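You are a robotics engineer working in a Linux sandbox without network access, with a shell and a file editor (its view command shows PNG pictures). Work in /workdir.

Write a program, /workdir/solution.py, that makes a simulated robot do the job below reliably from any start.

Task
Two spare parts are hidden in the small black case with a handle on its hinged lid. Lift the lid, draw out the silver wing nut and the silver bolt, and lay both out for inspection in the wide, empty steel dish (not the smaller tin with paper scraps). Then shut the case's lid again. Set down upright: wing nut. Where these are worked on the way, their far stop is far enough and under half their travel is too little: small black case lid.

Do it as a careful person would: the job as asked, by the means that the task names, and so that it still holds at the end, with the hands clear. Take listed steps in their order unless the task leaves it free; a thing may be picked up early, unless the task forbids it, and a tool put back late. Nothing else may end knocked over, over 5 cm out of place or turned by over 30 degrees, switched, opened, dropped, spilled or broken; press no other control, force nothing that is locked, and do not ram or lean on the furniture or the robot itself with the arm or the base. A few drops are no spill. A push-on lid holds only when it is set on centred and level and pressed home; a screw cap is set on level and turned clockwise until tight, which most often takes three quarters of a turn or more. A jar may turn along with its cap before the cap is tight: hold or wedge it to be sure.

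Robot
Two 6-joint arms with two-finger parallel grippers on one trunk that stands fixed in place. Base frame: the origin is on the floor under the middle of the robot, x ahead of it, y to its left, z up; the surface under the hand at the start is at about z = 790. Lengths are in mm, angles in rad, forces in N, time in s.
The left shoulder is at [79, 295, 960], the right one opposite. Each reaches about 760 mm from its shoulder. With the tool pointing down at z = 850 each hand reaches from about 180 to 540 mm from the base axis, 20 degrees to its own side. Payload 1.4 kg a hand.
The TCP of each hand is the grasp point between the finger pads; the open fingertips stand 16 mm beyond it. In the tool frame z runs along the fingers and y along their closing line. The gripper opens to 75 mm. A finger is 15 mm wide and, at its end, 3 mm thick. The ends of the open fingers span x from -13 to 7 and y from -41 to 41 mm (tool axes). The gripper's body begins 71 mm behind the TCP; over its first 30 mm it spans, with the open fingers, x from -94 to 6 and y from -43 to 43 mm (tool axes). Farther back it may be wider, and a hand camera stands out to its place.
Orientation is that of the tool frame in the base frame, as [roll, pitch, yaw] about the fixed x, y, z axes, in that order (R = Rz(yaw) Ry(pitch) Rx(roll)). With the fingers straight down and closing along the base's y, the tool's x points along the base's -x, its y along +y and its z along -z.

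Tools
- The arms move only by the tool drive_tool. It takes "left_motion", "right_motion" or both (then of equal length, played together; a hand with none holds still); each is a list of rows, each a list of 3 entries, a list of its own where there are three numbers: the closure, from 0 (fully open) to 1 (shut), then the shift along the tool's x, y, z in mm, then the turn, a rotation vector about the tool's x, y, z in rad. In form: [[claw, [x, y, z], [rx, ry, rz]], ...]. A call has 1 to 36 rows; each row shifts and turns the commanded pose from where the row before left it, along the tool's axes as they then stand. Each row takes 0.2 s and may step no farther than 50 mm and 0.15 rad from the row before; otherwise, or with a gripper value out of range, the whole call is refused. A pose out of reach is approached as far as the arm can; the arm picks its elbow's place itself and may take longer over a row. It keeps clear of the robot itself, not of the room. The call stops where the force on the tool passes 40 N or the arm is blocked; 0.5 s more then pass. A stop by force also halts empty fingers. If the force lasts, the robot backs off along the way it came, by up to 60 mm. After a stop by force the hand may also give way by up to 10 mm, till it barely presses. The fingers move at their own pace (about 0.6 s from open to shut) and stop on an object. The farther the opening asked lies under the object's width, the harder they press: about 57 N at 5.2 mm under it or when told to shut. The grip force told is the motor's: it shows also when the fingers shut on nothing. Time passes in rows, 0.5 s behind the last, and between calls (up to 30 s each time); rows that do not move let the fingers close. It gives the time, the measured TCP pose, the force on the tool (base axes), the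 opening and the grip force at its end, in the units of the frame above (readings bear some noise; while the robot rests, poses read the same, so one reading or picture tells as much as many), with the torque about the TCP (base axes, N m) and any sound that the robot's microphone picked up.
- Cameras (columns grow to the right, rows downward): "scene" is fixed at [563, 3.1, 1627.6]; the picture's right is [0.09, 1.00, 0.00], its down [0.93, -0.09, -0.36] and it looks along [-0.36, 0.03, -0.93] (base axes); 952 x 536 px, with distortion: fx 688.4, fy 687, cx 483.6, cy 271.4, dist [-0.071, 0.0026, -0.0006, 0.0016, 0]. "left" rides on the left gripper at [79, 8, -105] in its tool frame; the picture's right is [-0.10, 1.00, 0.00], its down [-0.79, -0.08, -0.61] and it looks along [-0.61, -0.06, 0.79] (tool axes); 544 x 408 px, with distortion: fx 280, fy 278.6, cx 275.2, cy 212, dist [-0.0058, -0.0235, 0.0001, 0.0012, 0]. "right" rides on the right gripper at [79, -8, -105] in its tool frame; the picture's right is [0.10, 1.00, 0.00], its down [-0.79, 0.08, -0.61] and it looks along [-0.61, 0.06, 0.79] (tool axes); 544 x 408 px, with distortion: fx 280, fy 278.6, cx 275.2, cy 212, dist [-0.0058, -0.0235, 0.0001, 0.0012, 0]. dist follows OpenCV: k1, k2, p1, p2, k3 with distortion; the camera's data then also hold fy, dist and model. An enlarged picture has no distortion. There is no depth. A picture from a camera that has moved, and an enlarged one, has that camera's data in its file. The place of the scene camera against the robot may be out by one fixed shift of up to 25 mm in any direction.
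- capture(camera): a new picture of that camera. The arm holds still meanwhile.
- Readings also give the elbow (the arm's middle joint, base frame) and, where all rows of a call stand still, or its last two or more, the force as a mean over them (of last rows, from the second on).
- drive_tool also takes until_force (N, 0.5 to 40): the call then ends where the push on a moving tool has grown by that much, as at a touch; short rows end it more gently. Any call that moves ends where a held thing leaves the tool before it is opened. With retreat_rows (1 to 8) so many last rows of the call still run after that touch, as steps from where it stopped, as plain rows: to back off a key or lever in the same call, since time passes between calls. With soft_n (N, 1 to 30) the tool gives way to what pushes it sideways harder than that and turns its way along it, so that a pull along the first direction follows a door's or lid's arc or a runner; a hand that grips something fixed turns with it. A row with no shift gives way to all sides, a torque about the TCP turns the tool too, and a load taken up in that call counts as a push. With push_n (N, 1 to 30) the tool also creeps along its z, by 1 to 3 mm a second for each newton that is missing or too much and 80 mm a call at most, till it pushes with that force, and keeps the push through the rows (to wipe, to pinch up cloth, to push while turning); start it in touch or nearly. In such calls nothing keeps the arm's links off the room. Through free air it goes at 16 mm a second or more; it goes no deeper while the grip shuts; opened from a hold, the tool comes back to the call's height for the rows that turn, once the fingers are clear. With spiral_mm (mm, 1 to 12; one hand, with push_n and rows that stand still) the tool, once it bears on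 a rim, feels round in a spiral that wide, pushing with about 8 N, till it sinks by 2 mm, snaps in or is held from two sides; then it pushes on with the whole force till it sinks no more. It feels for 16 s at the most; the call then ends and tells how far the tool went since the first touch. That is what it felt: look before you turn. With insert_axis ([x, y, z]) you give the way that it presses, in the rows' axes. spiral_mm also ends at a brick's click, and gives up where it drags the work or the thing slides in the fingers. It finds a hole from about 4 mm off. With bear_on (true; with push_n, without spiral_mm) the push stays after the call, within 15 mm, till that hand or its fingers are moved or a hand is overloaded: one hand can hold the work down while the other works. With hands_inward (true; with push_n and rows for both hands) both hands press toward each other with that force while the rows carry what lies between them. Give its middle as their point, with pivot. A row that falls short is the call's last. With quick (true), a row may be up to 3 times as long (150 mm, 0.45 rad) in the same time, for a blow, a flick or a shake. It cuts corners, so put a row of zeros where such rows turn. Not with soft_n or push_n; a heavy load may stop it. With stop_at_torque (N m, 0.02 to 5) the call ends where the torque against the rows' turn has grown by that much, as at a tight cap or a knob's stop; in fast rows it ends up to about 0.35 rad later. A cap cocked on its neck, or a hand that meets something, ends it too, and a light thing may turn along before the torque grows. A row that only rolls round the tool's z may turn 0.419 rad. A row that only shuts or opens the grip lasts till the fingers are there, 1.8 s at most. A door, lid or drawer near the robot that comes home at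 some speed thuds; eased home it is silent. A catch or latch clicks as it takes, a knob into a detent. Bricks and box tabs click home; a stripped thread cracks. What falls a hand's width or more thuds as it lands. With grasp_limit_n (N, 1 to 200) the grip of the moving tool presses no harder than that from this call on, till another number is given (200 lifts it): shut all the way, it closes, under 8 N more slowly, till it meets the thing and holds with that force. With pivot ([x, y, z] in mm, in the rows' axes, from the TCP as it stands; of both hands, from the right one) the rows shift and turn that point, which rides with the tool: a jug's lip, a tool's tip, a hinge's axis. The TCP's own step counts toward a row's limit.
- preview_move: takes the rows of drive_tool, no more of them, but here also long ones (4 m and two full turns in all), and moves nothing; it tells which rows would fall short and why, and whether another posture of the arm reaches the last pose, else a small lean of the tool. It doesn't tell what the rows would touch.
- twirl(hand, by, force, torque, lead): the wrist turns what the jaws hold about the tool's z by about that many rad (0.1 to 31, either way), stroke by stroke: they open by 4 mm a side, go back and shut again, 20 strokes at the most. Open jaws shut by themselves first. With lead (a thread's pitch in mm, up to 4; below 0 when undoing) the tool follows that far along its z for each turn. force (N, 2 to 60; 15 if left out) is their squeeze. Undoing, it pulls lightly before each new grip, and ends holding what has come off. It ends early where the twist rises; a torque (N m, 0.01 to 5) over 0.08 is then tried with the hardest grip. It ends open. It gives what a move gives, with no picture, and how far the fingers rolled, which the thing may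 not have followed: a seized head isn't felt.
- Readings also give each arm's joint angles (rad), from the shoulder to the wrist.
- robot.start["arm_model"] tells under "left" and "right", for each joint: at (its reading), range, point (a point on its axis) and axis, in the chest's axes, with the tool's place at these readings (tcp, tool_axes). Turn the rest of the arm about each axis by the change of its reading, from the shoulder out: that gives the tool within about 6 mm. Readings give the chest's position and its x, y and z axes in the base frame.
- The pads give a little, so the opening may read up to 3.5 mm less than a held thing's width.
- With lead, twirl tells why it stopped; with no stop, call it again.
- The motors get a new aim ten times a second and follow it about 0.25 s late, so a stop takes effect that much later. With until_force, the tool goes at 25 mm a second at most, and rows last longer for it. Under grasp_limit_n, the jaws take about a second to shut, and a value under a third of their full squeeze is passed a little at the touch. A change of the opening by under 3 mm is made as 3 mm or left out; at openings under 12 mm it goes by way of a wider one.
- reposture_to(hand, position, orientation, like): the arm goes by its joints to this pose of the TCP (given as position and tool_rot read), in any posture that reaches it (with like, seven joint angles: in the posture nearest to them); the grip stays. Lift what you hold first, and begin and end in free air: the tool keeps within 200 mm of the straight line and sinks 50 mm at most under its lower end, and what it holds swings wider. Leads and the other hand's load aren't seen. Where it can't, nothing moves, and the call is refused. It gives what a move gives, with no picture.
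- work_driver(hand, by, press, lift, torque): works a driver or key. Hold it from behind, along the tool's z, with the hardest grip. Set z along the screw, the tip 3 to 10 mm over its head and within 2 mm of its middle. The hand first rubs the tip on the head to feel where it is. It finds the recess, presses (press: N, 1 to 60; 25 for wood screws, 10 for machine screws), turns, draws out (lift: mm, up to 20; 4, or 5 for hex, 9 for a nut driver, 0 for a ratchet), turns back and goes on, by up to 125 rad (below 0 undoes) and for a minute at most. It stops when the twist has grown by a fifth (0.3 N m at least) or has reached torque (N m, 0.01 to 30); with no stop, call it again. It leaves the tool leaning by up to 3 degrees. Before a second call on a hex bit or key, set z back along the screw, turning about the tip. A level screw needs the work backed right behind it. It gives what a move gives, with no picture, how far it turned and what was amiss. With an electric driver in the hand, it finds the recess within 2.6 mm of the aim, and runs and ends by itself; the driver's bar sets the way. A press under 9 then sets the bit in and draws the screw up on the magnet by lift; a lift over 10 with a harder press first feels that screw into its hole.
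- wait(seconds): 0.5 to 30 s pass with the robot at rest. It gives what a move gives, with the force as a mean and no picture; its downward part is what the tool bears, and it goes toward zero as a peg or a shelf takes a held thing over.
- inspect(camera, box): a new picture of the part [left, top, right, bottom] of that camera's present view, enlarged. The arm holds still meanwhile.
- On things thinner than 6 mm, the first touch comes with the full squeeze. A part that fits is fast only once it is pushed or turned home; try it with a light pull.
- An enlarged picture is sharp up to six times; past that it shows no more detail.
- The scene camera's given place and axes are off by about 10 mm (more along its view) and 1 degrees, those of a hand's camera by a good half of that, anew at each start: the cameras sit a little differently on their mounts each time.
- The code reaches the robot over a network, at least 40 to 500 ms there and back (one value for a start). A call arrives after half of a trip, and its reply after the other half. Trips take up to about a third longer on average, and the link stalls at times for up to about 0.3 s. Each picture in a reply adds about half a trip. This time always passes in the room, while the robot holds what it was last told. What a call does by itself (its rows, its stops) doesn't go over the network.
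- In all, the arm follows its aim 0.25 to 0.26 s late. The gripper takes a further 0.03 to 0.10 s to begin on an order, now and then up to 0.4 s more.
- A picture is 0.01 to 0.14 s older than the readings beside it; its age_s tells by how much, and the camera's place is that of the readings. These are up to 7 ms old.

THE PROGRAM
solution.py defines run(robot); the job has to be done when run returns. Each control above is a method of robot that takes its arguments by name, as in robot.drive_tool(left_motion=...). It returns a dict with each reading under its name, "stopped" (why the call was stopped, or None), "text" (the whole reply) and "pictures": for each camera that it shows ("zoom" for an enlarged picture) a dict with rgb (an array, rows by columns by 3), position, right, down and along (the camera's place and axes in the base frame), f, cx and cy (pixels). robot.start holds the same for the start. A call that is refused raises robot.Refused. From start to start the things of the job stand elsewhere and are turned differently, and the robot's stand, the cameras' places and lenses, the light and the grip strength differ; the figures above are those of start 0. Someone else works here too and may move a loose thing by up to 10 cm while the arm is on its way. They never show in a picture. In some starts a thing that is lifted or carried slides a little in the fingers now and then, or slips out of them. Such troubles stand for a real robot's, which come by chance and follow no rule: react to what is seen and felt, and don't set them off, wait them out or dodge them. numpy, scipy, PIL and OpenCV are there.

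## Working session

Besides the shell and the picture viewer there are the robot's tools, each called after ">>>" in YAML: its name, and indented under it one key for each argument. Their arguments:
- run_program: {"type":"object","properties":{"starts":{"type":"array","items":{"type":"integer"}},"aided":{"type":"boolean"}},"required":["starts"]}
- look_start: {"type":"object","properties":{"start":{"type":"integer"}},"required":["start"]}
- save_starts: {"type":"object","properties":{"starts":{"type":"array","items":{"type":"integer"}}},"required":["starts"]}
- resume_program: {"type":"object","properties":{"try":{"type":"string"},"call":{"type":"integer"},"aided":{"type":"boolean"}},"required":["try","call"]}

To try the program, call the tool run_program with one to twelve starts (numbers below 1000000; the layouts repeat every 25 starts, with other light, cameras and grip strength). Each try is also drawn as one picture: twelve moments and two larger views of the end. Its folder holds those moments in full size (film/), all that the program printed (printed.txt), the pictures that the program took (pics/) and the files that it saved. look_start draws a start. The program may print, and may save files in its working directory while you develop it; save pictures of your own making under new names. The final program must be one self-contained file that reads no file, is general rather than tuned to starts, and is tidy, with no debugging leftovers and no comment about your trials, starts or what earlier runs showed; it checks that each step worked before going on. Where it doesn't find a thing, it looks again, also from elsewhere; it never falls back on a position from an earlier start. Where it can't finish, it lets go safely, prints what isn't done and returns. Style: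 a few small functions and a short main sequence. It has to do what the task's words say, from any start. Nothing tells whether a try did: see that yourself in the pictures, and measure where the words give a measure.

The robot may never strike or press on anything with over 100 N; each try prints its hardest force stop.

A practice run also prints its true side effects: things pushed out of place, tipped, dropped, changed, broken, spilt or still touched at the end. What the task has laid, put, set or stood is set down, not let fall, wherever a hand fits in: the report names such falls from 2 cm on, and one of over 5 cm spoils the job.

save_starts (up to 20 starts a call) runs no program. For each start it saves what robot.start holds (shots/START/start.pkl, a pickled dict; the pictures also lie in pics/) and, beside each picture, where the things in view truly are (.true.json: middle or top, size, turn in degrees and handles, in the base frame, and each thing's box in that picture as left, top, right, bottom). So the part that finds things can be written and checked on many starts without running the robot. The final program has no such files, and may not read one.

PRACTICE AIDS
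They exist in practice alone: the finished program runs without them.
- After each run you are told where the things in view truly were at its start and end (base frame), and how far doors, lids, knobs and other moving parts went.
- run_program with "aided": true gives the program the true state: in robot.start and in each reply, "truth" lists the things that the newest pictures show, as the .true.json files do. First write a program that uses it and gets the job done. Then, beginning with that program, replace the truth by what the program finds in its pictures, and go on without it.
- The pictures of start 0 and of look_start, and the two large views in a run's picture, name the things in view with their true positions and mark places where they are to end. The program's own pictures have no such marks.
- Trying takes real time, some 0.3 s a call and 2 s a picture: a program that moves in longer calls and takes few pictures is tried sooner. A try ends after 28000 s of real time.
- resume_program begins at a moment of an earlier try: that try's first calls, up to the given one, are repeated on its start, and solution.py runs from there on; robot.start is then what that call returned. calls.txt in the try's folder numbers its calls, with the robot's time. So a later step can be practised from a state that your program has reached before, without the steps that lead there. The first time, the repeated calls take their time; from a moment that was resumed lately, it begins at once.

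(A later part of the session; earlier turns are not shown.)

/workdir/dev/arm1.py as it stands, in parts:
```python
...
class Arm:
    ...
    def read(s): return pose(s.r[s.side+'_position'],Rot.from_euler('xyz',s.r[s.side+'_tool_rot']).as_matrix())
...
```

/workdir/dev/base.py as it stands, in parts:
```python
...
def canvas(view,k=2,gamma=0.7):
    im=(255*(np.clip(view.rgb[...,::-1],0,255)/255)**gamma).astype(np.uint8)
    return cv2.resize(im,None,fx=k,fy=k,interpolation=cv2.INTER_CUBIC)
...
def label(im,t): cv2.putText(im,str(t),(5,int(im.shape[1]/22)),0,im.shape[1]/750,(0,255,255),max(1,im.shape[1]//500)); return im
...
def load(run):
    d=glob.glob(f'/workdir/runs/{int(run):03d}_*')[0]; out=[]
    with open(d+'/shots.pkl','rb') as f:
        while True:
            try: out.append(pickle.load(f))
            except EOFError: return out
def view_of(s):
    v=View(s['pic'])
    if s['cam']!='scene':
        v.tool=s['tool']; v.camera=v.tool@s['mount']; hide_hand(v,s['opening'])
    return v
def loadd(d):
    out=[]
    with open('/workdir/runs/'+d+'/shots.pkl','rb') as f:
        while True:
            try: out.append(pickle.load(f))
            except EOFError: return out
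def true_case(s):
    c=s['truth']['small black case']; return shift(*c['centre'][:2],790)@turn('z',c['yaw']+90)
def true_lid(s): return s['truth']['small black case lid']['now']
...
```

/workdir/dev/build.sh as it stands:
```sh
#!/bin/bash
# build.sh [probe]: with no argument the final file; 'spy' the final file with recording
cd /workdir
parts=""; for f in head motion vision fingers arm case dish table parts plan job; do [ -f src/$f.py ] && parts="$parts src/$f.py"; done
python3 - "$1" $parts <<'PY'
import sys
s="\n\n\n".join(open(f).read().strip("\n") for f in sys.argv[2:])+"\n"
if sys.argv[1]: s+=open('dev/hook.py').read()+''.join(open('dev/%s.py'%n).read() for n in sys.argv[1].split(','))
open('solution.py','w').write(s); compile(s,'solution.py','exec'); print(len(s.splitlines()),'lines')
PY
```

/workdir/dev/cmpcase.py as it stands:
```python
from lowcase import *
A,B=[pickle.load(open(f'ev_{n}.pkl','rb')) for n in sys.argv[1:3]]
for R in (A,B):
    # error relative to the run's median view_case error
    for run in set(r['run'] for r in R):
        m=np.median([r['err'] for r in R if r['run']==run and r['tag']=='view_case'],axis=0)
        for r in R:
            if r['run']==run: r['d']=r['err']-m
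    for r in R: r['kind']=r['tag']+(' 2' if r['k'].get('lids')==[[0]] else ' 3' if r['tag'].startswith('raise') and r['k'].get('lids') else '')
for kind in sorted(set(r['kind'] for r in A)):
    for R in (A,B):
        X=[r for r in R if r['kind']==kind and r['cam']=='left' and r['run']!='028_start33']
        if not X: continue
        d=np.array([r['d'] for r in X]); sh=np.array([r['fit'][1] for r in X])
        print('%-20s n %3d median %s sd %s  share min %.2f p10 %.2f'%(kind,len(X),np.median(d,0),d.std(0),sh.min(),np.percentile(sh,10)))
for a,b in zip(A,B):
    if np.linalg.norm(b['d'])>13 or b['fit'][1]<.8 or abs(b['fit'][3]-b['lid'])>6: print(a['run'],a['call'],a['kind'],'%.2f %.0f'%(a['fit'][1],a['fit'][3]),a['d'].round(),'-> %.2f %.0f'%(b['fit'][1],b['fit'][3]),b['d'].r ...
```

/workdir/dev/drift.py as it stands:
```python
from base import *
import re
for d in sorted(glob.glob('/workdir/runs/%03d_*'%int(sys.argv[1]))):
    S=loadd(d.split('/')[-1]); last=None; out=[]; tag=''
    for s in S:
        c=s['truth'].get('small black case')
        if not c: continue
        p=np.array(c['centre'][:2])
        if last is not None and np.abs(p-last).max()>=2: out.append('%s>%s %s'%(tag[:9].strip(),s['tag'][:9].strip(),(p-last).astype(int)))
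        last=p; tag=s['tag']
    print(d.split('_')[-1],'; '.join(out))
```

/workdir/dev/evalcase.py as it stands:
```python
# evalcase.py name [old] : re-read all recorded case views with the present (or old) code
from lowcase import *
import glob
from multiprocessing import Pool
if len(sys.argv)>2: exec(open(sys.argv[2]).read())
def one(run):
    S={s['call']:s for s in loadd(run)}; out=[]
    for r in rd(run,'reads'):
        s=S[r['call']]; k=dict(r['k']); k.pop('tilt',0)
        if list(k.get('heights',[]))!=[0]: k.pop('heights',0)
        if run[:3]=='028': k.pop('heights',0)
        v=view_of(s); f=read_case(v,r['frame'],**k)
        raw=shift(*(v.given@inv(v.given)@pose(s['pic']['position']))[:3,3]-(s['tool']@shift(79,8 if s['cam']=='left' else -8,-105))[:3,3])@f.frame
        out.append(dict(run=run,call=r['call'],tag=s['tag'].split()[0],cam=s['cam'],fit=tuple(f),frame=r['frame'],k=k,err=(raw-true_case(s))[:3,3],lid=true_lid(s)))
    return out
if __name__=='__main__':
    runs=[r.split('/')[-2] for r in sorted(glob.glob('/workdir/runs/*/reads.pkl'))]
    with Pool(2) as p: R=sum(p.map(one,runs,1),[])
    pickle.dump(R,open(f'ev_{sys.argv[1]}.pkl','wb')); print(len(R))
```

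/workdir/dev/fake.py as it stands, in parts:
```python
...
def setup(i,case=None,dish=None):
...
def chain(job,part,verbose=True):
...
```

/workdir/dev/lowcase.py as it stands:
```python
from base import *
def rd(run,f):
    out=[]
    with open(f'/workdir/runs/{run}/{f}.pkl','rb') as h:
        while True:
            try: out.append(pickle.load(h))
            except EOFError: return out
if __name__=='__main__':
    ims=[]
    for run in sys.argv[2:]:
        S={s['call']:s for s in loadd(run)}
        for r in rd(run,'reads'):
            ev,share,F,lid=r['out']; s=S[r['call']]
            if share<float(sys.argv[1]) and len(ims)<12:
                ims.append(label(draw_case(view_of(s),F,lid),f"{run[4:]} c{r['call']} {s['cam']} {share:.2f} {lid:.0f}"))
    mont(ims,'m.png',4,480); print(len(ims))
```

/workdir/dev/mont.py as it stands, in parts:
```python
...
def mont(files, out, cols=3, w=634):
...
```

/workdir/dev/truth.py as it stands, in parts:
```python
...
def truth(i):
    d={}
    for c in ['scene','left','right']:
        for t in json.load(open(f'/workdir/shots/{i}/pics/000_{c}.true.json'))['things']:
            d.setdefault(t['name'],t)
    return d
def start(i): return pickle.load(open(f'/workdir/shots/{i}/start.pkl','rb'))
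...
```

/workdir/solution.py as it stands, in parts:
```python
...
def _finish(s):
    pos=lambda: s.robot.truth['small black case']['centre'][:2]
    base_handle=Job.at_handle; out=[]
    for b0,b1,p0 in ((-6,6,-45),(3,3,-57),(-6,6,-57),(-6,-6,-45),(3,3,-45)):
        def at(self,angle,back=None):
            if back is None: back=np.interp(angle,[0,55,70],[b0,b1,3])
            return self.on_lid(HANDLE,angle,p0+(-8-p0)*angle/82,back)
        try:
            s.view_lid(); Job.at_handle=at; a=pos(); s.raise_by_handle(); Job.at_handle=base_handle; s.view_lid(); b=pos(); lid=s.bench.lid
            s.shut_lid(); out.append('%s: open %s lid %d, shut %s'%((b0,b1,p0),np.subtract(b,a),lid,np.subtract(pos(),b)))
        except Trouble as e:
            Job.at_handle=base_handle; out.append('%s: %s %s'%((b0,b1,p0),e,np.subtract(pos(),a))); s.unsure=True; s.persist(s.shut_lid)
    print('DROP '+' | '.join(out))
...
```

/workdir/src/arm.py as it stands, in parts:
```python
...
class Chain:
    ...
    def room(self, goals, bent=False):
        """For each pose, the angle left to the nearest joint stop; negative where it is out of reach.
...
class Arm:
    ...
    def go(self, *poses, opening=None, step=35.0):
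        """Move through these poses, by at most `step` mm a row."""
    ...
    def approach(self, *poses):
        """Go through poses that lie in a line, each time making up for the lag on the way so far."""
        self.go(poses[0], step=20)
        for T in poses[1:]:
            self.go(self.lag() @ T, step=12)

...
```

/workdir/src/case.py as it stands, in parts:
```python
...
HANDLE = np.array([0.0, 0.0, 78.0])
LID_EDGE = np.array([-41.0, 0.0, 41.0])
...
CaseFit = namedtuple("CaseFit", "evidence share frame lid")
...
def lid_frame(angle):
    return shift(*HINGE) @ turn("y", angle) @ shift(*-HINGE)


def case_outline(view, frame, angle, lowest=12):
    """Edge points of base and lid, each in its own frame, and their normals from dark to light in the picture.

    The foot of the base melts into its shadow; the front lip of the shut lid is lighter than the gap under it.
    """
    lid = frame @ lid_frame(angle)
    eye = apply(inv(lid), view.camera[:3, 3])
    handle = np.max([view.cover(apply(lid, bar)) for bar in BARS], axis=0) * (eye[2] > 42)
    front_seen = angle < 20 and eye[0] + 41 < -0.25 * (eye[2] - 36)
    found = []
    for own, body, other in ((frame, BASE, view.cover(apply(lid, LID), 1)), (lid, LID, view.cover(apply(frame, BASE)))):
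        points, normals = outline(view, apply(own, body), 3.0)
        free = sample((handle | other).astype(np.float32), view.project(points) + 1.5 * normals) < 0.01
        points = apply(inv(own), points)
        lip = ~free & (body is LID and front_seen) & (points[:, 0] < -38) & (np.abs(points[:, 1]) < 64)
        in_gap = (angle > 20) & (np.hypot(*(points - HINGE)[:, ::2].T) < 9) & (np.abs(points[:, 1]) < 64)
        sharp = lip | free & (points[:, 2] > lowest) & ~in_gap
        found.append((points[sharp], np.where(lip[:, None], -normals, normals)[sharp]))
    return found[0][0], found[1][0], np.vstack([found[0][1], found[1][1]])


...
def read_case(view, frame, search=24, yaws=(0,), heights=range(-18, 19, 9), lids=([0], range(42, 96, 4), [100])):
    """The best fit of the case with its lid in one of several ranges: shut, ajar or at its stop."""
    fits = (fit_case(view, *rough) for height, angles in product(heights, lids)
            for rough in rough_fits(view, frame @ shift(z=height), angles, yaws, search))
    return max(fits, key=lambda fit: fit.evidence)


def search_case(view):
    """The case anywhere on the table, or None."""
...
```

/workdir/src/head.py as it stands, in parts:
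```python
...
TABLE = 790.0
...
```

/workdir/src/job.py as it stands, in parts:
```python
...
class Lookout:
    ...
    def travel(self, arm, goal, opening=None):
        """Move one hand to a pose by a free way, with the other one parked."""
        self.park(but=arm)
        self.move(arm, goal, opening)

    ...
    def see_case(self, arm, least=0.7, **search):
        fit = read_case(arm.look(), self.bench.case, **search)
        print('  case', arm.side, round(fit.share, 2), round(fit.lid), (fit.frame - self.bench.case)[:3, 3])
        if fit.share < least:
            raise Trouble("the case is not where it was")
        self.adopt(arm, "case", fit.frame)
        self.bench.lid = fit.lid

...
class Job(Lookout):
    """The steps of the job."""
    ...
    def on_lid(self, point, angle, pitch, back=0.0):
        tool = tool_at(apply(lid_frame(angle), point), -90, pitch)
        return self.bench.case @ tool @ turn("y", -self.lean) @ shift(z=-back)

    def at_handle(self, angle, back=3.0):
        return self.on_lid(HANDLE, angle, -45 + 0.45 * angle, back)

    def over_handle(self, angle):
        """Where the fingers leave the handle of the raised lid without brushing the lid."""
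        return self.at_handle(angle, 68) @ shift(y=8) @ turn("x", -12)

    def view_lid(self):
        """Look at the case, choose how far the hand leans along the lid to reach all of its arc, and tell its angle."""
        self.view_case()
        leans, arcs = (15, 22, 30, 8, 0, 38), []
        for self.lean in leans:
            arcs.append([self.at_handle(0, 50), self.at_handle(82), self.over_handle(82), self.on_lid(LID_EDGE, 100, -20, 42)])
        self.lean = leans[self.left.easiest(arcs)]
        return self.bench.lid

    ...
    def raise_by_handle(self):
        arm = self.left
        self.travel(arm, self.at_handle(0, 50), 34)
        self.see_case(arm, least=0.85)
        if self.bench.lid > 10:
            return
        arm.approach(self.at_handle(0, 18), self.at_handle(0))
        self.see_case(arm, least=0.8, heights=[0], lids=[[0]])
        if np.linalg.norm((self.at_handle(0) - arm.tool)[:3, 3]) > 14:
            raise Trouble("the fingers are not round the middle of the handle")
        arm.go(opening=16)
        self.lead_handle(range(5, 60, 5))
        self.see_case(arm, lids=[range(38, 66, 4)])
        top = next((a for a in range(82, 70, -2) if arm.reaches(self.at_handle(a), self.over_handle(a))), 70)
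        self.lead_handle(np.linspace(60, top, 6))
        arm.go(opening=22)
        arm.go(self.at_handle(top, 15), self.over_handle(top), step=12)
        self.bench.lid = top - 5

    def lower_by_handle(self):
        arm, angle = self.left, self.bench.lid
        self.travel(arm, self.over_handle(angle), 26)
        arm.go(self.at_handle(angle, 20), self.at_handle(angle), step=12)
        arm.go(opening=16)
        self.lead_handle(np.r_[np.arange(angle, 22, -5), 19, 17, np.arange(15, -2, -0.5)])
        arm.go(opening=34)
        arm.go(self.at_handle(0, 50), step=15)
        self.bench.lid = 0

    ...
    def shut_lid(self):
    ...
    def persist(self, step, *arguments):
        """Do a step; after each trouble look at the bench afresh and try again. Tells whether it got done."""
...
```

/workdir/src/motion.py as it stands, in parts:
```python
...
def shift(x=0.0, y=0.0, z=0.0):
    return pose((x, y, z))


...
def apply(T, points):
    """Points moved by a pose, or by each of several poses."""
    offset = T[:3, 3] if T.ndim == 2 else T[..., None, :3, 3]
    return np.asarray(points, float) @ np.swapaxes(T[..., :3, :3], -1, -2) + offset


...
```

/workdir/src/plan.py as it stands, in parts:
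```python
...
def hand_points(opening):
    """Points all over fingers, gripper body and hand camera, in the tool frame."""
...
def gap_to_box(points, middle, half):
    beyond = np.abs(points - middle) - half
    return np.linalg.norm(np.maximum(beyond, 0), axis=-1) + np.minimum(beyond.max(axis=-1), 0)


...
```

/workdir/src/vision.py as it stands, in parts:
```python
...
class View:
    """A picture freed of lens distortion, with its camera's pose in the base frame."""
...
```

```bash
cd /workdir && python3 - <<'EOF'
p='src/case.py'; s=open(p).read()
s=s.replace("    return max(fits, key=lambda fit: fit.evidence)\n\n\ndef search","    return max(fits, key=lambda fit: fit.evidence - 15 * np.sum((fit.frame - frame)[:3, 3] ** 2) / search ** 2)\n\n\ndef search")
s=s.replace("eye[0] + 41 < -0.25 * (eye[2] - 36)","eye[0] + 41 < -0.22 * (eye[2] - 36)")
open(p,'w').write(s)
EOF
cd dev; export OMP_NUM_THREADS=1 OPENBLAS_NUM_THREADS=1; python3 evalcase.py new && python3 cmpcase.py old new | grep -v 'start57\|start7 \|start54\|start61'; cat wide.py
```

```text
399
pick                 n  26 median [ 0.31  1.64 -0.71] sd [2.36 8.53 1.95]  share min 0.76 p10 0.82
pick                 n  26 median [ 0.82  1.87 -1.05] sd [2.35 3.43 1.69]  share min 0.76 p10 0.88
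raise_by_handle      n  38 median [-3.95  1.56  7.57] sd [4.79 3.59 4.77]  share min 0.78 p10 0.86
raise_by_handle      n  38 median [-3.57  0.56  6.87] sd [4.2  2.53 4.67]  share min 0.89 p10 0.92
raise_by_handle 2    n  30 median [-2.2   1.47  5.49] sd [5.07 4.12 4.06]  share min 0.63 p10 0.92
raise_by_handle 2    n  30 median [-2.45  2.31  5.52] sd [3.89 4.53 3.79]  share min 0.61 p10 0.93
raise_by_handle 3    n  29 median [2.64 2.03 0.05] sd [1.99 5.37 2.64]  share min 0.44 p10 0.87
raise_by_handle 3    n  29 median [2.58 2.66 0.07] sd [1.9  4.09 1.91]  share min 0.77 p10 0.91
swing_by_edge        n  35 median [3.22 1.14 0.4 ] sd [2.01 3.68 3.63]  share min 0.85 p10 0.87
swing_by_edge        n  35 median [2.82 0.99 0.36] sd [1.98 2.35 1.52]  share min 0.85 p10 0.87
view_case            n 196 median [0. 0. 0.] sd [0.75 0.84 1.46]  share min 0.68 p10 0.91
view_case            n 196 median [0. 0. 0.] sd [0.75 0.83 0.98]  share min 0.85 p10 0.91
028_start33 12 raise_by_handle 2 1.00 -0 [5. 4. 2.] -> 1.00 0 [ 1. 13.  7.] lid -0.0
028_start33 277 swing_by_edge 0.96 71 [-3.  9. 10.] -> 0.96 71 [-3.  9. 10.] lid 73.2
028_start33 369 view_case 0.13 43 [142. 276.   0.] -> 0.27 0 [ 91. 184.   9.] lid 93.4
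028_start53 12 raise_by_handle 2 1.00 -0 [-7. 14. 12.] -> 1.00 -0 [-5.  9.  9.] lid -0.0
029_start33 12 raise_by_handle 2 1.00 -0 [0. 7. 5.] -> 1.00 0 [-3. 15. 10.] lid -0.0
029_start33 339 raise_by_handle 3 0.44 41 [-1. 12.  9.] -> 0.81 47 [ 0. -8. -2.] lid 21.6
029_start33 372 raise_by_handle 2 0.82 -0 [1. 4. 4.] -> 0.74 0 [-1. 13.  9.] lid -0.0
030_start0 15 raise_by_handle 3 0.96 41 [ 4. -4. -2.] -> 0.96 41 [ 4. -4. -2.] lid 49.0
030_start0 85 pick 0.76 101 [1. 4. 2.] -> 0.76 101 [1. 4. 2.] lid 100.0
030_start0 152 raise_by_handle 0.79 -0 [-13.   8.  15.] -> 0.89 0 [-7.  8. 10.] lid -0.0
030_start0 161 raise_by_handle 0.97 -0 [-4.  1.  7.] -> 0.97 0 [-9.  8. 10.] lid -0.0
030_start0 164 raise_by_handle 2 0.96 0 [-3. -4.  7.] -> 0.99 -0 [-4. 13.  7.] lid -0.0
030_start0 219 raise_by_handle 3 0.83 42 [  4. -10.  -0.] -> 0.91 37 [ 5.  2. -3.] lid 44.9
030_start0 245 raise_by_handle 3 0.92 56 [ 3. -5.  6.] -> 0.97 56 [3. 3. 5.] lid 48.6
030_start25 194 raise_by_handle 2 0.63 0 [-19.   8.  18.] -> 0.61 -0 [-1.  9. 16.] lid -0.0
030_start25 211 raise_by_handle 3 0.93 42 [3. 6. 0.] -> 0.77 51 [-0.  5.  6.] lid 43.0
030_start3 251 raise_by_handle 3 0.94 44 [ 3.  4. -1.] -> 0.91 41 [ 3.  1. -1.] lid 47.0
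from lowcase import *
for run in sys.argv[2:]:
    S={s['call']:s for s in loadd(run)}
    for r in rd(run,'reads'):
        ev,share,F,lid=r['out']; s=S[r['call']]
        if share<float(sys.argv[1]):
            v=view_of(s); o=f"{run[4:]} c{r['call']} {s['cam']} {s['tag'][:10]} true {true_lid(s):.0f} was {share:.2f}/{lid:.0f}/{ev:.0f} "
            for kw in (dict(tilt=0.05),dict(heights=(-16,-8,0,8,16)),dict(heights=(-16,-8,0,8,16),tilt=0.05),dict(heights=(-16,-8,0,8,16),tilt=0.05,yaws=(-5,0,5))):
                t=time.time(); f=read_case(v,r['frame'],**{**r['k'],**kw}); D=inv(r['frame'])@f.frame
                o+=f"| {f.share:.2f}/{f.lid:.0f}/{f.evidence:.0f} {time.time()-t:.1f}s "
            print(o,D[:3,3].round(),np.degrees(rotvec(D[:3,:3])).round(1))
```

```bash
cd /workdir/dev; export OMP_NUM_THREADS=1 OPENBLAS_NUM_THREADS=1; python3 drift.py 28; python3 drift.py 29; grep DROP ../runs/030_*/log.txt | cut -c1-600
```

```text
start33 raise_by_>raise_by_ [ 2 -1]; pick bolt>place [ -99 -252]; place>survey [ 52 228]; survey>place [  35 -103]; place>view_dish [-1  8]; pick bolt>survey [2 1]; pick bolt>view_case [2 0]; raise_by_>swing_by_ [4 3]; pick bolt>place [ -69 -213]; place>survey [ 30 186]; survey>survey [ -14 -262]; survey>place [-13  73]; place>survey [ 26 192]; survey>survey [ -18 -266]; survey>place [-8 71]; place>survey [ 25 195]; survey>survey [ -14 -266]; survey>place [-13  71]; place>view_case [-18 -29]
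start38 view_case>view_case [2 0]
start39 pick wing>place [2 0]; pick bolt>place [2 0]
start50 raise_by_>raise_by_ [2 0]; pick bolt>place [2 0]
start53 pick bolt>place [3 0]
start54 
start56 pick wing>place [2 0]
start57 view_case>view_case [2 0]
start58 view_case>view_case [2 0]
start7 
start33 pick wing>survey [3 0]; pick bolt>survey [2 0]; view_case>view_case [3 0]; raise_by_>raise_by_ [32 -2]; raise_by_>raise_by_ [18 -3]
start60 pick wing>pick wing [ 2 -1]; pick wing>survey [2 1]; pick bolt>survey [3 0]; pick bolt>place [2 0]; view_case>view_case [ 3 -1]
start61 
start62 raise_by_>swing_by_ [4 0]
../runs/030_start0/log.txt:DROP (-6, 6, -45): the case is not where it was [0. 0.] | (3, 3, -57): open [ 5. -1.] lid 80, shut [1. 0.] | (-6, 6, -57): open [3. 0.] lid 80, shut [0. 0.] | (-6, -6, -45): open [12. -7.] lid 76, shut [1. 0.] | (3, 3, -45): open [9. 1.] lid 76, shut [2. 1.]
../runs/030_start25/log.txt:DROP (-6, 6, -45): the case is not where it was [0. 0.] | (3, 3, -57): the case is not where it was [0. 0.] | (-6, 6, -57): the case is not where it was [0. 0.] | (-6, -6, -45): open [11. -1.] lid 76, shut [2. 0.] | (3, 3, -45): open [5. 1.] lid 79, shut [1. 0.]
../runs/030_start3/log.txt:DROP (-6, 6, -45): open [2. 0.] lid 81, shut [0. 0.] | (3, 3, -57): open [ 3. -1.] lid 80, shut [2. 0.] | (-6, 6, -57): open [ 1. -1.] lid 81, shut [2. 1.] | (-6, -6, -45): open [ 6. -2.] lid 80, shut [4. 0.] | (3, 3, -45): open [5. 0.] lid 85, shut [2. 0.]
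```

```bash
cd /workdir/dev; cat cover.py fake.py truth.py; ls ../shots | tr '\n' ' '
```

```text
from fake import *
# cover.py mode n seed
mode=sys.argv[1]; rng=np.random.default_rng(int(sys.argv[3])); jobs={}; ok=0; n=0; T=0
while n<int(sys.argv[2]):
    i=int(rng.integers(15)); job=setup(i); b=job.bench
    part=NUT if mode[0]=='n' else BOLT; rest=int(mode[2]) if len(mode)>2 else 0
    if part is BOLT: b.parts[NUT]=Lying(b.floor('dish')@shift(-20,15)@turn('z',120),0)
    for _ in range(999):
        yaw=rng.uniform(0,360) if mode[1]!='k' else 90+rng.uniform(-15,15)
        if mode[1] in 'ck': spot=b.floor('case')@shift(*rng.uniform(-1,1,2)*(37,67))@turn('z',yaw); h='case'
        if mode[1]=='d': spot=b.floor('dish')@shift(*rng.uniform(-55,55,2))@turn('z',yaw); h='dish'
        if mode[1]=='t': spot=shift(b.case[0,3]+rng.uniform(-110,60),rng.uniform(b.dish[1,3],b.case[1,3]),TABLE)@turn('z',yaw); h='table'
        P=apply(spot@part.rests[rest],part.points); gap=b.clearance(P,part,h)
        if b.holder(spot)==h and gap>-0.5 and (h!='table' or b.from_dish_middle(spot[:3,3])>78): break
    b.parts[part]=Lying(spot,rest); t=time.time(); 
    if job.laid_out(part): out=[b.next_move(job.arms,part) and 'again']
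    else: out=chain(job,part)
    n+=1; good=out[-1] is not None; ok+=good; T+=time.time()-t
    if not good or len(sys.argv)>4: print(i,(inv(b.floor(h if h!='table' else 'case'))@spot)[:2,3].round(),round(yaw),'gap %.0f'%gap,' | '.join(map(str,out)))
print(mode,ok,'of',n,'%.1fs each'%(T/n))
from base import *
class FakeRobot:
    def __init__(s,i): s.start=start(i)
def setup(i,case=None,dish=None):
    job=Job(FakeRobot(i)); T=truth(i)
    c=T['small black case']['centre'] if case is None else case; d=T['steel parts dish']['centre'] if dish is None else dish
    b=job.bench; b.case=shift(c[0],c[1],TABLE); b.dish=shift(d[0],d[1],TABLE); b.lid=100
    b.parts={NUT:Lying(b.floor('case')@shift(y=-35)@turn('z',90),0),BOLT:Lying(b.floor('case')@shift(y=30)@turn('z',90),0)}
    cells=np.dstack([GRID,np.full(GRID.shape[:2],TABLE)])
    b.free=free_spots(((b.beside_case(cells)<14)|(b.from_dish_middle(cells)<88))*1.0,b.case,b.dish)
    for a in job.arms: a.aim=PARK[a.side]
    return job
def ang(T): return np.degrees(Rot.from_matrix(T[:3,:3]).as_euler('xyz')).round()
def chain(job,part,verbose=True):
    b=job.bench; out=[]
    for k in range(5):
        if job.laid_out(part): return out
        r=b.next_move(job.arms,part)
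        if not r: return out+[None]
        arm,_,g,p=r; rest=b.parts[part].rest; src=b.parts[part].spot
        gap=b.clearance(apply(src@g.tool,hand_points(g.hold.opening)),part,b.holder(src))
        t=setting_down(part,g,p.rest)
        out.append('%s %s %s gap%.0f -> %s r%d %s %d lean%d'%(arm.side,g.hold.point,ang(g.tool),gap,b.holder(p.spot),p.rest,p.spot[:2,3].round(),heading(p.spot),np.degrees(np.arctan2(-t[2,0],-t[2,2]))))
        b.parts[part]=p
    return out+[None]
import json,glob,pickle,sys
import numpy as np
def truth(i):
    d={}
    for c in ['scene','left','right']:
        for t in json.load(open(f'/workdir/shots/{i}/pics/000_{c}.true.json'))['things']:
            d.setdefault(t['name'],t)
    return d
def start(i): return pickle.load(open(f'/workdir/shots/{i}/start.pkl','rb'))
if __name__=='__main__':
  for i in range(15):
    d=truth(i); s=start(i)
    l=d['small black case lid']; c=d['small black case']; di=d['steel parts dish']; sd=d.get('screw dish')
    print(i,'case',c['centre'],c['size'],c['yaw'],'lid',l['centre'],l['handles'],l['axis'],l['pivot'],l['shut_open'])
    print('    dish',di['centre'],di['size'],sd['top'],sd['size'],'L',s['left_position'],'R',s['right_position'],'cam',s['pictures']['scene']['position'],s['pictures']['scene']['f'],s['pictures']['scene']['rgb'].shape, s['pictures']['left']['f'],s['pictures']['left']['rgb'].shape, s['chest position'])
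    print('    ',[k for k in d])
0 1 10 11 12 13 14 2 3 4 5 6 7 8 9 
```

```bash
cd /workdir/dev; export OMP_NUM_THREADS=1 OPENBLAS_NUM_THREADS=1; python3 - <<'EOF'
from fake import *
for i in range(15):
    T=truth(i); print(i,T['small black case']['centre'],T['steel parts dish']['centre'],start(i)['chest position'])
job=setup(0); arm=job.left
for x,y in product((325,350,400,450,475),(75,100,150,175)):
    job.bench.case=shift(x,y,TABLE); row=[]
    for p0 in (-45,-52,-57):
        best=[]
        for job.lean in (15,22,30,8,0,38):
            at=lambda a,b=3: job.on_lid(HANDLE,a,p0+(-8-p0)*a/82,b)
            best.append((round(float(min(arm.chain.room([at(0,50),at(0),at(30)],bent=True))),2),round(float(min(arm.chain.room([at(82),job.over_handle(82),job.on_lid(LID_EDGE,100,-20,42)],bent=True))),2),job.lean))
        k=int(np.argmax([min(b[0],b[1],.12) for b in best])); row.append(best[k])
    print(x,y,row)
EOF
```

```text
0 [400.0, 100.0, 808.0] [397.0, -94.0, 811.0] [0.1, -0.1, 959.8]
1 [450.0, 150.0, 808.0] [397.0, -190.0, 811.0] [0.0, 0.0, 959.9]
2 [450.0, 150.0, 808.0] [410.0, -122.0, 811.0] [0.0, 0.1, 960.0]
3 [450.0, 100.0, 808.0] [415.0, -115.0, 811.0] [0.1, -0.0, 960.0]
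4 [400.0, 100.0, 808.0] [417.0, -208.0, 811.0] [0.0, 0.0, 959.9]
5 [450.0, 100.0, 808.0] [395.0, -87.0, 811.0] [0.1, -0.1, 960.0]
6 [450.0, 100.0, 808.0] [455.0, -247.0, 811.0] [0.1, -0.2, 960.1]
7 [450.0, 100.0, 808.0] [435.0, -217.0, 811.0] [0.0, 0.1, 960.0]
8 [400.0, 100.0, 808.0] [320.0, -167.0, 811.0] [0.0, -0.0, 959.9]
9 [400.0, 100.0, 808.0] [361.0, -253.0, 811.0] [-0.0, -0.0, 960.0]
10 [400.0, 150.0, 808.0] [366.0, -109.0, 811.0] [-0.0, 0.1, 960.0]
11 [450.0, 100.0, 808.0] [414.0, -225.0, 811.0] [-0.1, 0.0, 960.2]
12 [450.0, 150.0, 808.0] [377.0, -75.0, 811.0] [0.1, -0.0, 960.0]
13 [400.0, 150.0, 808.0] [400.0, -163.0, 811.0] [0.0, -0.2, 960.1]
14 [350.0, 100.0, 808.0] [321.0, -88.0, 811.0] [0.2, -0.1, 959.8]Traceback (most recent call last):
  File "<stdin>", line 4, in <module>
  File "/workdir/dev/fake.py", line 5, in setup
    job=Job(FakeRobot(i)); T=truth(i)
  File "/workdir/src/job.py", line 205, in __init__
    self.mishaps = Trouble, robot.Refused
                            ^^^^^^^^^^^^^
AttributeError: 'FakeRobot' object has no attribute 'Refused'
```

```bash
cd /workdir/dev; export OMP_NUM_THREADS=1 OPENBLAS_NUM_THREADS=1; sed -i 's/class FakeRobot:/class FakeRobot:\n    Refused=KeyError/' fake.py; python3 - <<'EOF'
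from fake import *
job=setup(0); arm=job.left
for x,y in product((325,350,400,450,475),(75,100,150,175)):
    job.bench.case=shift(x,y,TABLE); row=[]
    for p0 in (-45,-52,-57):
        best=[]
        for job.lean in (15,22,30,8,0,38):
            at=lambda a,b=3: job.on_lid(HANDLE,a,p0+(-8-p0)*a/82,b)
            best.append((round(float(min(arm.chain.room([at(0,50),at(0),at(30)],bent=True))),2),round(float(min(arm.chain.room([at(82),job.over_handle(82),job.on_lid(LID_EDGE,100,-20,42)],bent=True))),2),job.lean))
        k=int(np.argmax([min(b[0],b[1],.12) for b in best])); row.append(best[k])
    print(x,y,row)
for p0 in (-45,-52,-57):
    for job.lean in (0,15,30,38):
        T=job.on_lid(HANDLE,0,p0,-3); P=apply(T,hand_points(34)); L=apply(inv(job.bench.case),P)
        print(p0,job.lean,'lowest',L[:,2].min().round(),'gap to lid',gap_to_box(L,(0,0,42),(41,71,6)).min().round(1))
EOF
```

```text
325 75 [(0.51, 0.46, 15), (0.42, 0.46, 15), (0.36, 0.46, 15)]
325 100 [(0.43, 0.49, 15), (0.33, 0.49, 15), (0.27, 0.49, 15)]
325 150 [(0.29, 0.54, 15), (0.18, 0.54, 15), (0.22, 0.51, 8)]
325 175 [(0.23, 0.55, 15), (0.12, 0.55, 15), (0.14, 0.53, 8)]
350 75 [(0.54, 0.42, 15), (0.44, 0.42, 15), (0.38, 0.42, 15)]
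350 100 [(0.47, 0.45, 15), (0.36, 0.45, 15), (0.29, 0.45, 15)]
350 150 [(0.33, 0.49, 15), (0.21, 0.49, 15), (0.13, 0.49, 15)]
350 175 [(0.28, 0.51, 15), (0.15, 0.51, 15), (0.16, 0.49, 8)]
400 75 [(0.59, 0.31, 15), (0.53, 0.31, 15), (0.46, 0.31, 15)]
400 100 [(0.57, 0.34, 15), (0.45, 0.34, 15), (0.38, 0.34, 15)]
400 150 [(0.44, 0.39, 15), (0.32, 0.39, 15), (0.23, 0.39, 15)]
400 175 [(0.39, 0.4, 15), (0.26, 0.4, 15), (0.17, 0.4, 15)]
450 75 [(0.52, 0.16, 15), (0.55, 0.16, 15), (0.57, 0.16, 15)]
450 100 [(0.55, 0.2, 15), (0.58, 0.2, 15), (0.5, 0.2, 15)]
450 150 [(0.59, 0.26, 15), (0.46, 0.26, 15), (0.37, 0.26, 15)]
450 175 [(0.54, 0.28, 15), (0.41, 0.28, 15), (0.32, 0.28, 15)]
475 75 [(0.54, 0.17, 30), (0.57, 0.17, 30), (0.5, 0.17, 30)]
475 100 [(0.53, 0.15, 22), (0.57, 0.15, 22), (0.5, 0.15, 22)]
475 150 [(0.55, 0.17, 15), (0.54, 0.17, 15), (0.45, 0.17, 15)]
475 175 [(0.56, 0.2, 15), (0.49, 0.2, 15), (0.41, 0.2, 15)]
-45 0 lowest 51.0 gap to lid 2.8
-45 15 lowest 50.0 gap to lid 2.0
-45 30 lowest 50.0 gap to lid 2.3
-45 38 lowest 51.0 gap to lid 2.8
-52 0 lowest 51.0 gap to lid 2.9
-52 15 lowest 50.0 gap to lid 2.3
-52 30 lowest 51.0 gap to lid 2.5
-52 38 lowest 51.0 gap to lid 3.0
-57 0 lowest 51.0 gap to lid 3.3
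-57 15 lowest 51.0 gap to lid 2.7
-57 30 lowest 51.0 gap to lid 2.9
-57 38 lowest 51.0 gap to lid 3.3
```

```bash
cd /workdir/dev; export OMP_NUM_THREADS=1 OPENBLAS_NUM_THREADS=1; python3 - <<'EOF'
import sys; sys.argv=['x']
from lowcase import *
R=pickle.load(open('ev_new.pkl','rb')); cache={}; ims=[]
for r in R:
    if r['tag'].startswith('raise') and r['k'].get('lids'):
        if r['run'] not in cache: cache={r['run']:{s['call']:s for s in loadd(r['run'])}}
        s=cache[r['run']][r['call']]; f=CaseFit(*r['fit'])
        h=apply(inv(s['tool'])@f.frame@lid_frame(f.lid),HANDLE)
        print(r['run'],r['call'],round(f.lid),r['lid'],h.round(),'lag',apply(inv(s['tool']),s['aim'][:3,3]).round(),end='\n' if f.lid>10 else ' | ')
        if f.lid>10 and len(ims)<12: ims.append(label(canvas(view_of(s),2,.6)[200:700,250:850].copy(),r['run']+str(h.round())))
mont(ims,'m.png',4,480)
EOF
```

```text
028_start33 12 0 -0.0 [ 6. -1.  1.] lag [-1.  3.  1.] | 028_start33 15 53 47.6 [-4.  4.  3.] lag [-0.  3.  1.]
028_start33 269 0 -0.0 [ 7.  2. -4.] lag [-0. -1.  6.] | 028_start33 272 46 46.0 [-9. -2. -6.] lag [-6.  5. -5.]
028_start38 10 0 -0.0 [ 6. -1.  5.] lag [-1.  4.  2.] | 028_start38 13 45 44.8 [-2. -2.  5.] lag [0. 4. 1.]
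028_start39 10 0 -0.0 [-1.  6.  5.] lag [-2.  3.  2.] | 028_start39 13 46 47.8 [-1. -2. -2.] lag [0. 4. 1.]
028_start50 10 0 -0.0 [ 3. -1.  8.] lag [-1.  3.  2.] | 028_start50 13 43 46.1 [ 3. -4.  4.] lag [0. 3. 2.]
028_start53 12 0 -0.0 [ 8. -1. -5.] lag [-1.  4.  4.] | 028_start53 15 51 49.2 [ 8. -0.  4.] lag [1. 3. 2.]
028_start54 12 0 -0.0 [ 2. -1.  3.] lag [-2.  3.  2.] | 028_start54 15 48 48.8 [ 0. -2.  5.] lag [-0.  3.  2.]
028_start56 10 0 -0.0 [ 4. -2. -0.] lag [0. 3. 2.] | 028_start56 13 50 49.7 [ 9. -1.  5.] lag [1. 2. 3.]
028_start57 10 0 -0.0 [ 3. -4.  3.] lag [-1.  3.  3.] | 028_start57 13 45 45.3 [ 3. -2. 15.] lag [0. 2. 2.]
028_start58 10 0 -0.0 [-1. -1. -0.] lag [-2.  4.  3.] | 028_start58 13 46 48.4 [ 3. -3.  2.] lag [1. 4. 2.]
028_start7 44 0 -0.0 [ 3. -2.  2.] lag [-3.  5.  1.] | 028_start7 47 44 43.8 [-0. -2. 13.] lag [-3.  4.  1.]
029_start33 12 0 -0.0 [ 7. -0. -0.] lag [-1.  3.  2.] | 029_start33 15 45 46.6 [-4. -2.  9.] lag [1. 3. 2.]
029_start33 336 0 -0.0 [-0. -1. 10.] lag [-4.  1. -3.] | 029_start33 339 47 21.6 [-15.  21.  25.] lag [-2. -2. -0.]
029_start33 372 0 -0.0 [ 8. -0.  0.] lag [-4.  1. -3.] | 029_start33 375 37 36.5 [-4. -2.  6.] lag [-2. -2. -0.]
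029_start60 10 0 -0.0 [ 2. -4.  5.] lag [-1.  3.  2.] | 029_start60 13 47 44.8 [ 2. -1. 10.] lag [0. 3. 1.]
029_start61 12 0 -0.0 [2. 1. 5.] lag [-1.  4.  2.] | 029_start61 15 46 51.2 [ 3. -6.  1.] lag [0. 2. 2.]
029_start62 12 0 -0.0 [ 6.  2. -5.] lag [-2.  3.  1.] | 029_start62 15 46 50.0 [-0. -5.  1.] lag [1. 2. 1.]
030_start0 12 0 -0.0 [ 6. -1.  4.] lag [-1.  2.  2.] | 030_start0 15 41 49.0 [-1. -7.  8.] lag [1. 3. 3.]
030_start0 164 0 -0.0 [11. -0. -0.] lag [-1.  0.  2.] | 030_start0 167 45 44.9 [-2. -1.  9.] lag [0. 2. 2.]
030_start0 190 0 -0.0 [ 0. -0. -7.] lag [-1.  0.  3.] | 030_start0 193 45 44.5 [11. -2.  9.] lag [-0.  2.  3.]
030_start0 216 0 -0.0 [-3. -1. -4.] lag [-1. -1.  3.] | 030_start0 219 37 44.9 [  7. -10.  -2.] lag [-0.  1.  3.]
030_start0 242 0 -0.0 [ 4. -1.  5.] lag [-2. -0.  2.] | 030_start0 245 56 48.6 [2. 4. 3.] lag [-1. -1.  3.]
030_start25 17 0 -0.0 [ 1. -1.  2.] lag [-1.  3.  2.] | 030_start25 20 46 46.3 [ 4. -2.  9.] lag [1. 3. 2.]
030_start25 194 0 -0.0 [6. 9. 9.] lag [-1.  1.  3.] | 030_start25 208 0 -0.0 [ 1. -1. -4.] lag [-0.  2.  2.] | 030_start25 211 51 43.0 [ 6.  6. -7.] lag [1. 2. 2.]
030_start25 234 0 -0.0 [ 4. -2.  4.] lag [-1.  2.  2.] | 030_start25 237 43 43.4 [ 5. -2.  6.] lag [1. 2. 2.]
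030_start3 12 0 -0.0 [2. 1. 7.] lag [-3.  3.  4.] | 030_start3 15 49 48.8 [ 4. -2.  6.] lag [-1.  3.  2.]
030_start3 144 0 -0.0 [ 3. -3. -7.] lag [-0.  1.  2.] | 030_start3 147 49 47.5 [ 3. -2.  9.] lag [1. 3. 1.]
030_start3 170 0 -0.0 [1. 2. 3.] lag [-1.  1.  2.] | 030_start3 173 51 48.6 [ 2. -0.  9.] lag [1. 1. 2.]
030_start3 196 0 -0.0 [ 4. -0. -8.] lag [0. 0. 0.] | 030_start3 199 48 46.5 [ 2. -1. 12.] lag [0. 1. 1.]
030_start3 222 0 -0.0 [ 1. -2. -6.] lag [-2. -0.  2.] | 030_start3 225 43 48.3 [ 4. -5.  1.] lag [ 1. -0.  3.]
030_start3 248 0 -0.0 [-0.  1.  4.] lag [-4. -0.  1.] | 030_start3 251 41 47.0 [ 3. -5. 12.] lag [-0. -1.  3.]
```

View /workdir/dev/m.png

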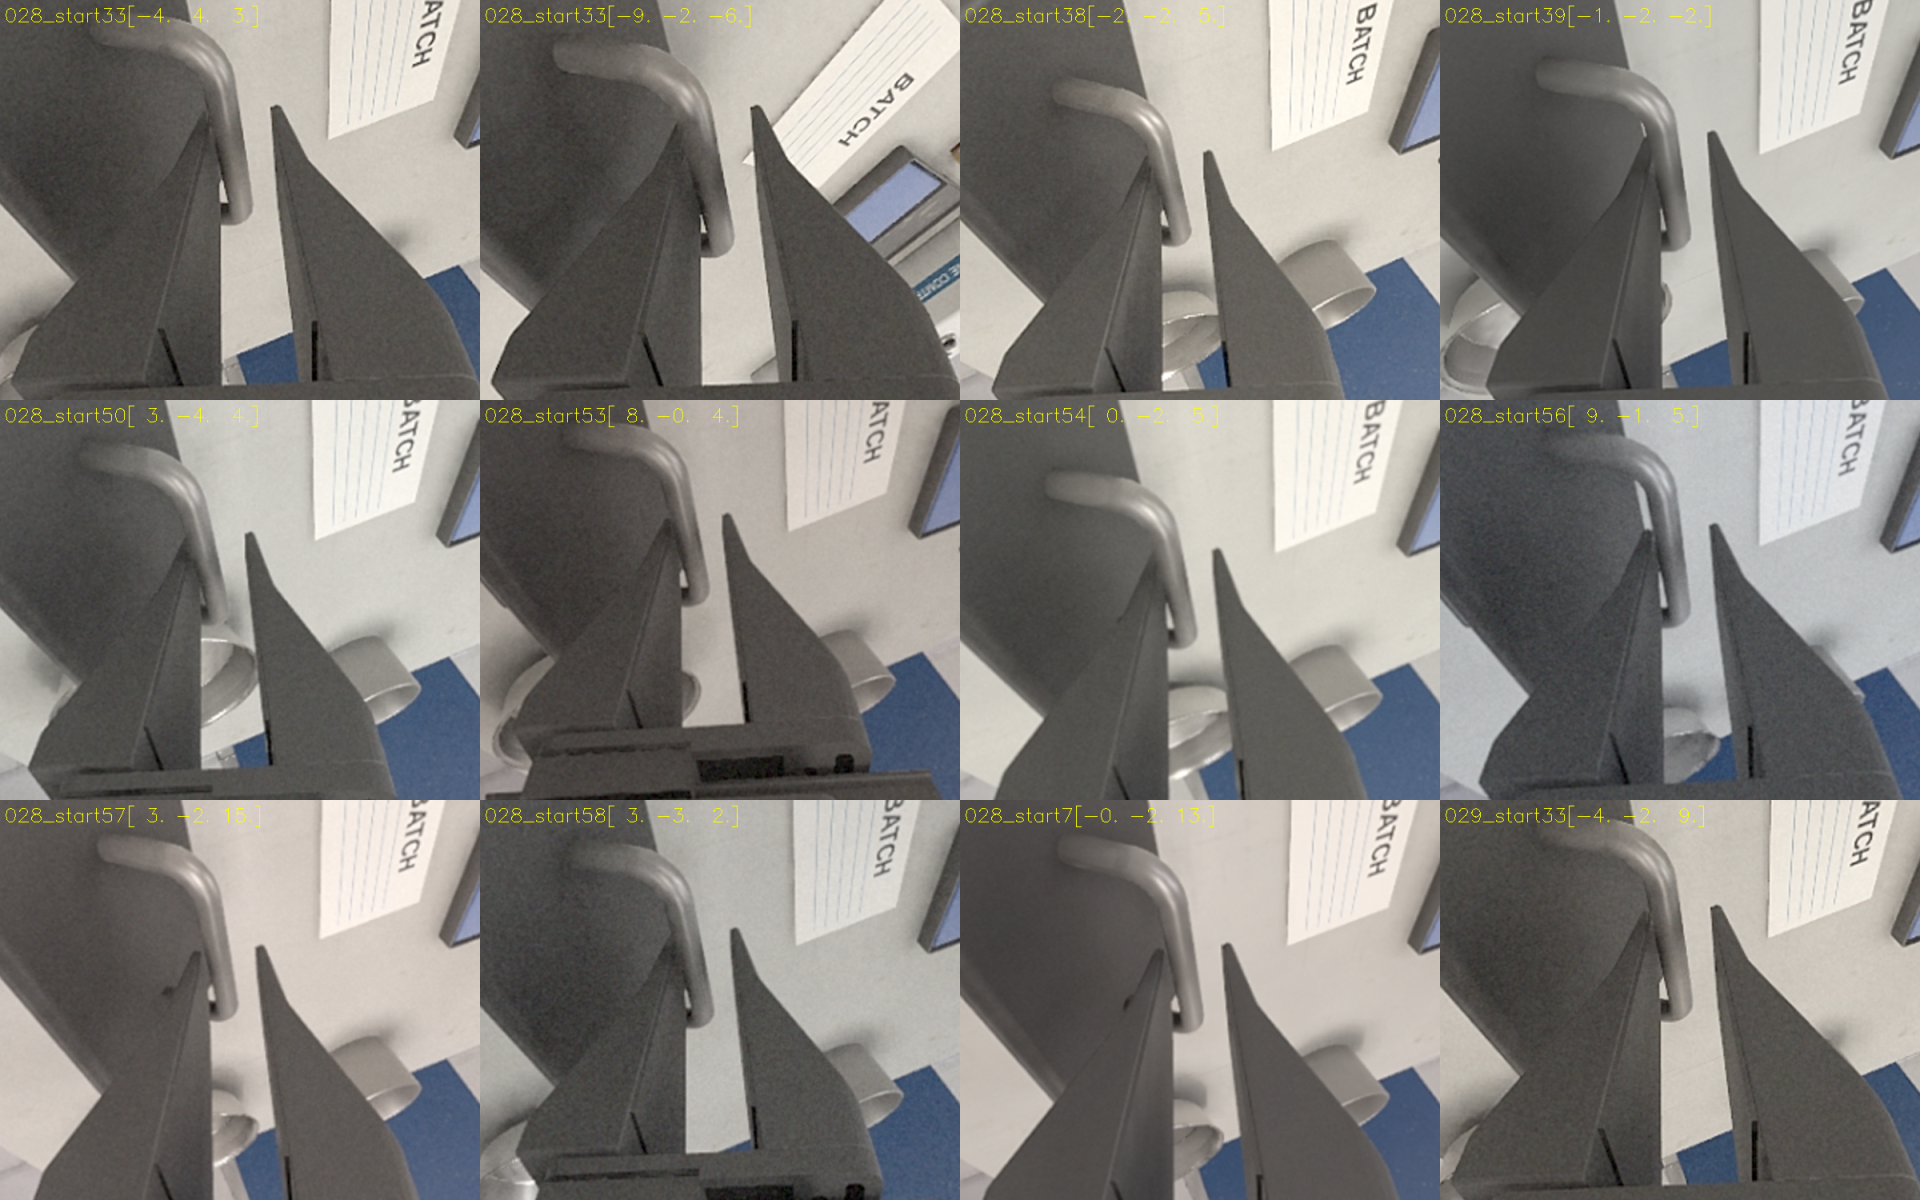

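```bash
cd /workdir && python3 - <<'EOF'
p='src/job.py'; s=open(p).read()
s=s.replace('''    def at_handle(self, angle, back=3.0):
        return self.on_lid(HANDLE, angle, -45 + 0.45 * angle, back)
''','''    def at_handle(self, angle, back=0.0):
        """The fingers reach in flat and draw out a little as the lid rises, so that they do not push the case."""
        return self.on_lid(HANDLE, angle, -55 + 0.57 * angle, back - 4 + 0.085 * angle)
''')
s=s.replace("self.at_handle(angle, 68) @","self.at_handle(angle, 65) @")
s=s.replace("[self.at_handle(0, 50), self.at_handle(82)","[self.at_handle(0, 54), self.at_handle(82)")
s=s.replace('''        self.travel(arm, self.at_handle(0, 50), 34)
        self.see_case(arm, least=0.85)''','''        self.travel(arm, self.at_handle(0, 54), 30)
        self.see_case(arm, least=0.8)''')
s=s.replace("arm.approach(self.at_handle(0, 18), self.at_handle(0))\n        self.see_case(arm, least=0.8, heights=[0], lids=[[0]])","arm.approach(self.at_handle(0, 24), self.at_handle(0))\n        self.see_case(arm, search=8, heights=[0], lids=[[0]])")
s=s.replace("arm.go(self.at_handle(top, 15), self.over_handle(top), step=12)","arm.go(self.at_handle(top, 12), self.over_handle(top), step=12)")
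s=s.replace("arm.go(self.at_handle(angle, 20), self.at_handle(angle), step=12)","arm.go(self.at_handle(angle, 17), self.at_handle(angle), step=12)")
s=s.replace('''        arm.go(opening=34)
        arm.go(self.at_handle(0, 50), step=15)''','''        arm.go(opening=30)
        arm.go(self.at_handle(0, 54), step=15)''')
open(p,'w').write(s)
EOF
cat > dev/lidprobe.py <<'EOF'
def _finish(s):
    pos=lambda: s.robot.truth['small black case']['centre'][:2]; out=[]
    for _ in range(2):
        a=pos()
        try:
            s.view_lid(); s.raise_by_handle(); s.view_lid(); b=pos(); lid=s.bench.lid
            s.shut_lid(); out.append('open %s lid %d, shut %s'%(np.subtract(b,a),lid,np.subtract(pos(),b)))
        except Trouble as e:
            out.append('%s %s'%(e,np.subtract(pos(),a))); s.unsure=True; s.persist(s.shut_lid)
    print('DROP '+' | '.join(out))
Job.finish=_finish
EOF
cd dev; export OMP_NUM_THREADS=1 OPENBLAS_NUM_THREADS=1; python3 - <<'EOF'
from base import *
for i in range(15):
    v=View(start(i)['pictures']['scene']); t=time.time(); f=search_case(v); c=truth(i)['small black case']['centre']
    print(i,f and (round(f.share,2),round(f.lid),(f.frame[:3,3]-[*c[:2],790]).round()),round(time.time()-t,1))
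EOF
cd ..; dev/build.sh spy,lidprobe
```

```text
0 (np.float64(1.0), 0, array([-17.,  13.,   2.])) 3.0
1 (np.float64(1.0), 0, array([-18.,   4., -19.])) 0.7
2 None 0.0
3 (np.float64(1.0), 0, array([25.,  1.,  9.])) 1.6
4 (np.float64(1.0), 0, array([  4.,  -0., -21.])) 3.1
5 (np.float64(1.0), 0, array([ 9., 15.,  5.])) 1.6
6 None 0.8
7 None 1.5
8 (np.float64(1.0), 0, array([-14.,  11., -17.])) 1.6
9 (np.float64(1.0), 0, array([-22.,  27., -19.])) 3.6
10 (np.float64(1.0), 0, array([-21.,  -9.,   7.])) 2.2
11 (np.float64(1.0), 0, array([-10.,   3., -14.])) 3.5
12 (np.float64(1.0), 0, array([ 13., -19.,   3.])) 0.7
13 (np.float64(1.0), 0, array([11.,  2., -1.])) 3.1
14 None 2.0
1629 lines
```

```bash
cd /workdir/dev; export OMP_NUM_THREADS=1 OPENBLAS_NUM_THREADS=1; cat > scenes.py <<'EOF'
from lowcase import *
import glob
from multiprocessing import Pool
def one(run):
    out=[]
    S=[s for s in loadd(run) if s['cam']=='scene' and s['tag'].startswith('survey')]
    for s in S[:3]:
        v=view_of(s); f=search_case(v)
        out.append(f and '%.2f %d/%d %s'%(f.share,round(f.lid),true_lid(s),(f.frame-true_case(s))[:3,3].round()))
    return run,out
if __name__=='__main__':
    with Pool(2) as p:
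        for r in p.imap(one,[r.split('/')[-2] for r in sorted(glob.glob('/workdir/runs/%s/shots.pkl'%sys.argv[1]))]): print(*r)
EOF
python3 scenes.py '02[789]_*'
```

```text
027_start2 ['1.00 0/0 [-15.  13.  17.]']
027_start26 ['0.96 0/0 [ 1. -8. -1.]']
027_start33 ['0.99 0/0 [-10. -26.  -2.]', '1.00 0/0 [-13. -24. -11.]', '1.00 0/0 [-13. -25.  -8.]']
027_start34 ['1.00 0/0 [ 11. -14.   3.]']
027_start35 ['0.98 0/0 [ -9.  20. -15.]']
027_start36 ['0.94 0/0 [-10.  -2.   2.]', '1.00 100/100 [ -6.   5. -18.]', '1.00 100/100 [ -6.   5. -18.]']
027_start37 ['1.00 0/0 [ 22. -17.   1.]']
027_start7 ['1.00 0/0 [-18.  15. -20.]', '0.99 100/100 [-18.  15. -22.]', '1.00 86/85 [-19.  14. -20.]']
028_start33 ['0.99 0/0 [-10. -26.  -2.]', '0.95 100/100 [ -8. -27.   1.]', '0.95 100/100 [ -9. -27.   2.]']
028_start38 ['1.00 0/0 [ 14. -10.  -9.]', '0.98 100/100 [ 15. -13.  -5.]']
028_start39 ['1.00 0/0 [ 10.   4. -22.]']
028_start50 ['1.00 0/0 [12. -6.  0.]']
028_start53 ['1.00 0/0 [-29.  -1.  15.]']
028_start54 ['1.00 0/0 [14. 14. -8.]', '0.99 100/100 [13. 12. -6.]']
028_start56 ['1.00 0/0 [-10.   0.  -1.]']
028_start57 ['1.00 0/0 [ 1. -8. -2.]', '1.00 100/100 [ 2. -8. -4.]', '1.00 100/100 [ 2. -8. -5.]']
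028_start58 ['1.00 0/0 [  7. -22. -22.]']
028_start7 ['1.00 0/0 [-18.  15. -20.]', '1.00 0/0 [-18.  15. -20.]', '1.00 0/0 [-18.  15. -20.]']
029_start33 ['0.99 0/0 [-10. -26.  -2.]', '0.94 100/100 [ -8. -27.   2.]', '0.89 100/100 [ -8. -27.   3.]']
029_start60 ['1.00 0/0 [ 1. -1. -6.]', '1.00 100/100 [ 2. -2. -3.]', '1.00 100/100 [ 1. -1. -3.]']
029_start61 ['0.97 0/0 [-13. -16. -21.]', '1.00 100/100 [-12. -14. -30.]', '1.00 100/100 [-11. -14. -30.]']
029_start62 ['1.00 0/0 [24. 11. -0.]', '1.00 100/100 [25. 11. -5.]', '1.00 100/100 [25. 11. -5.]']
```

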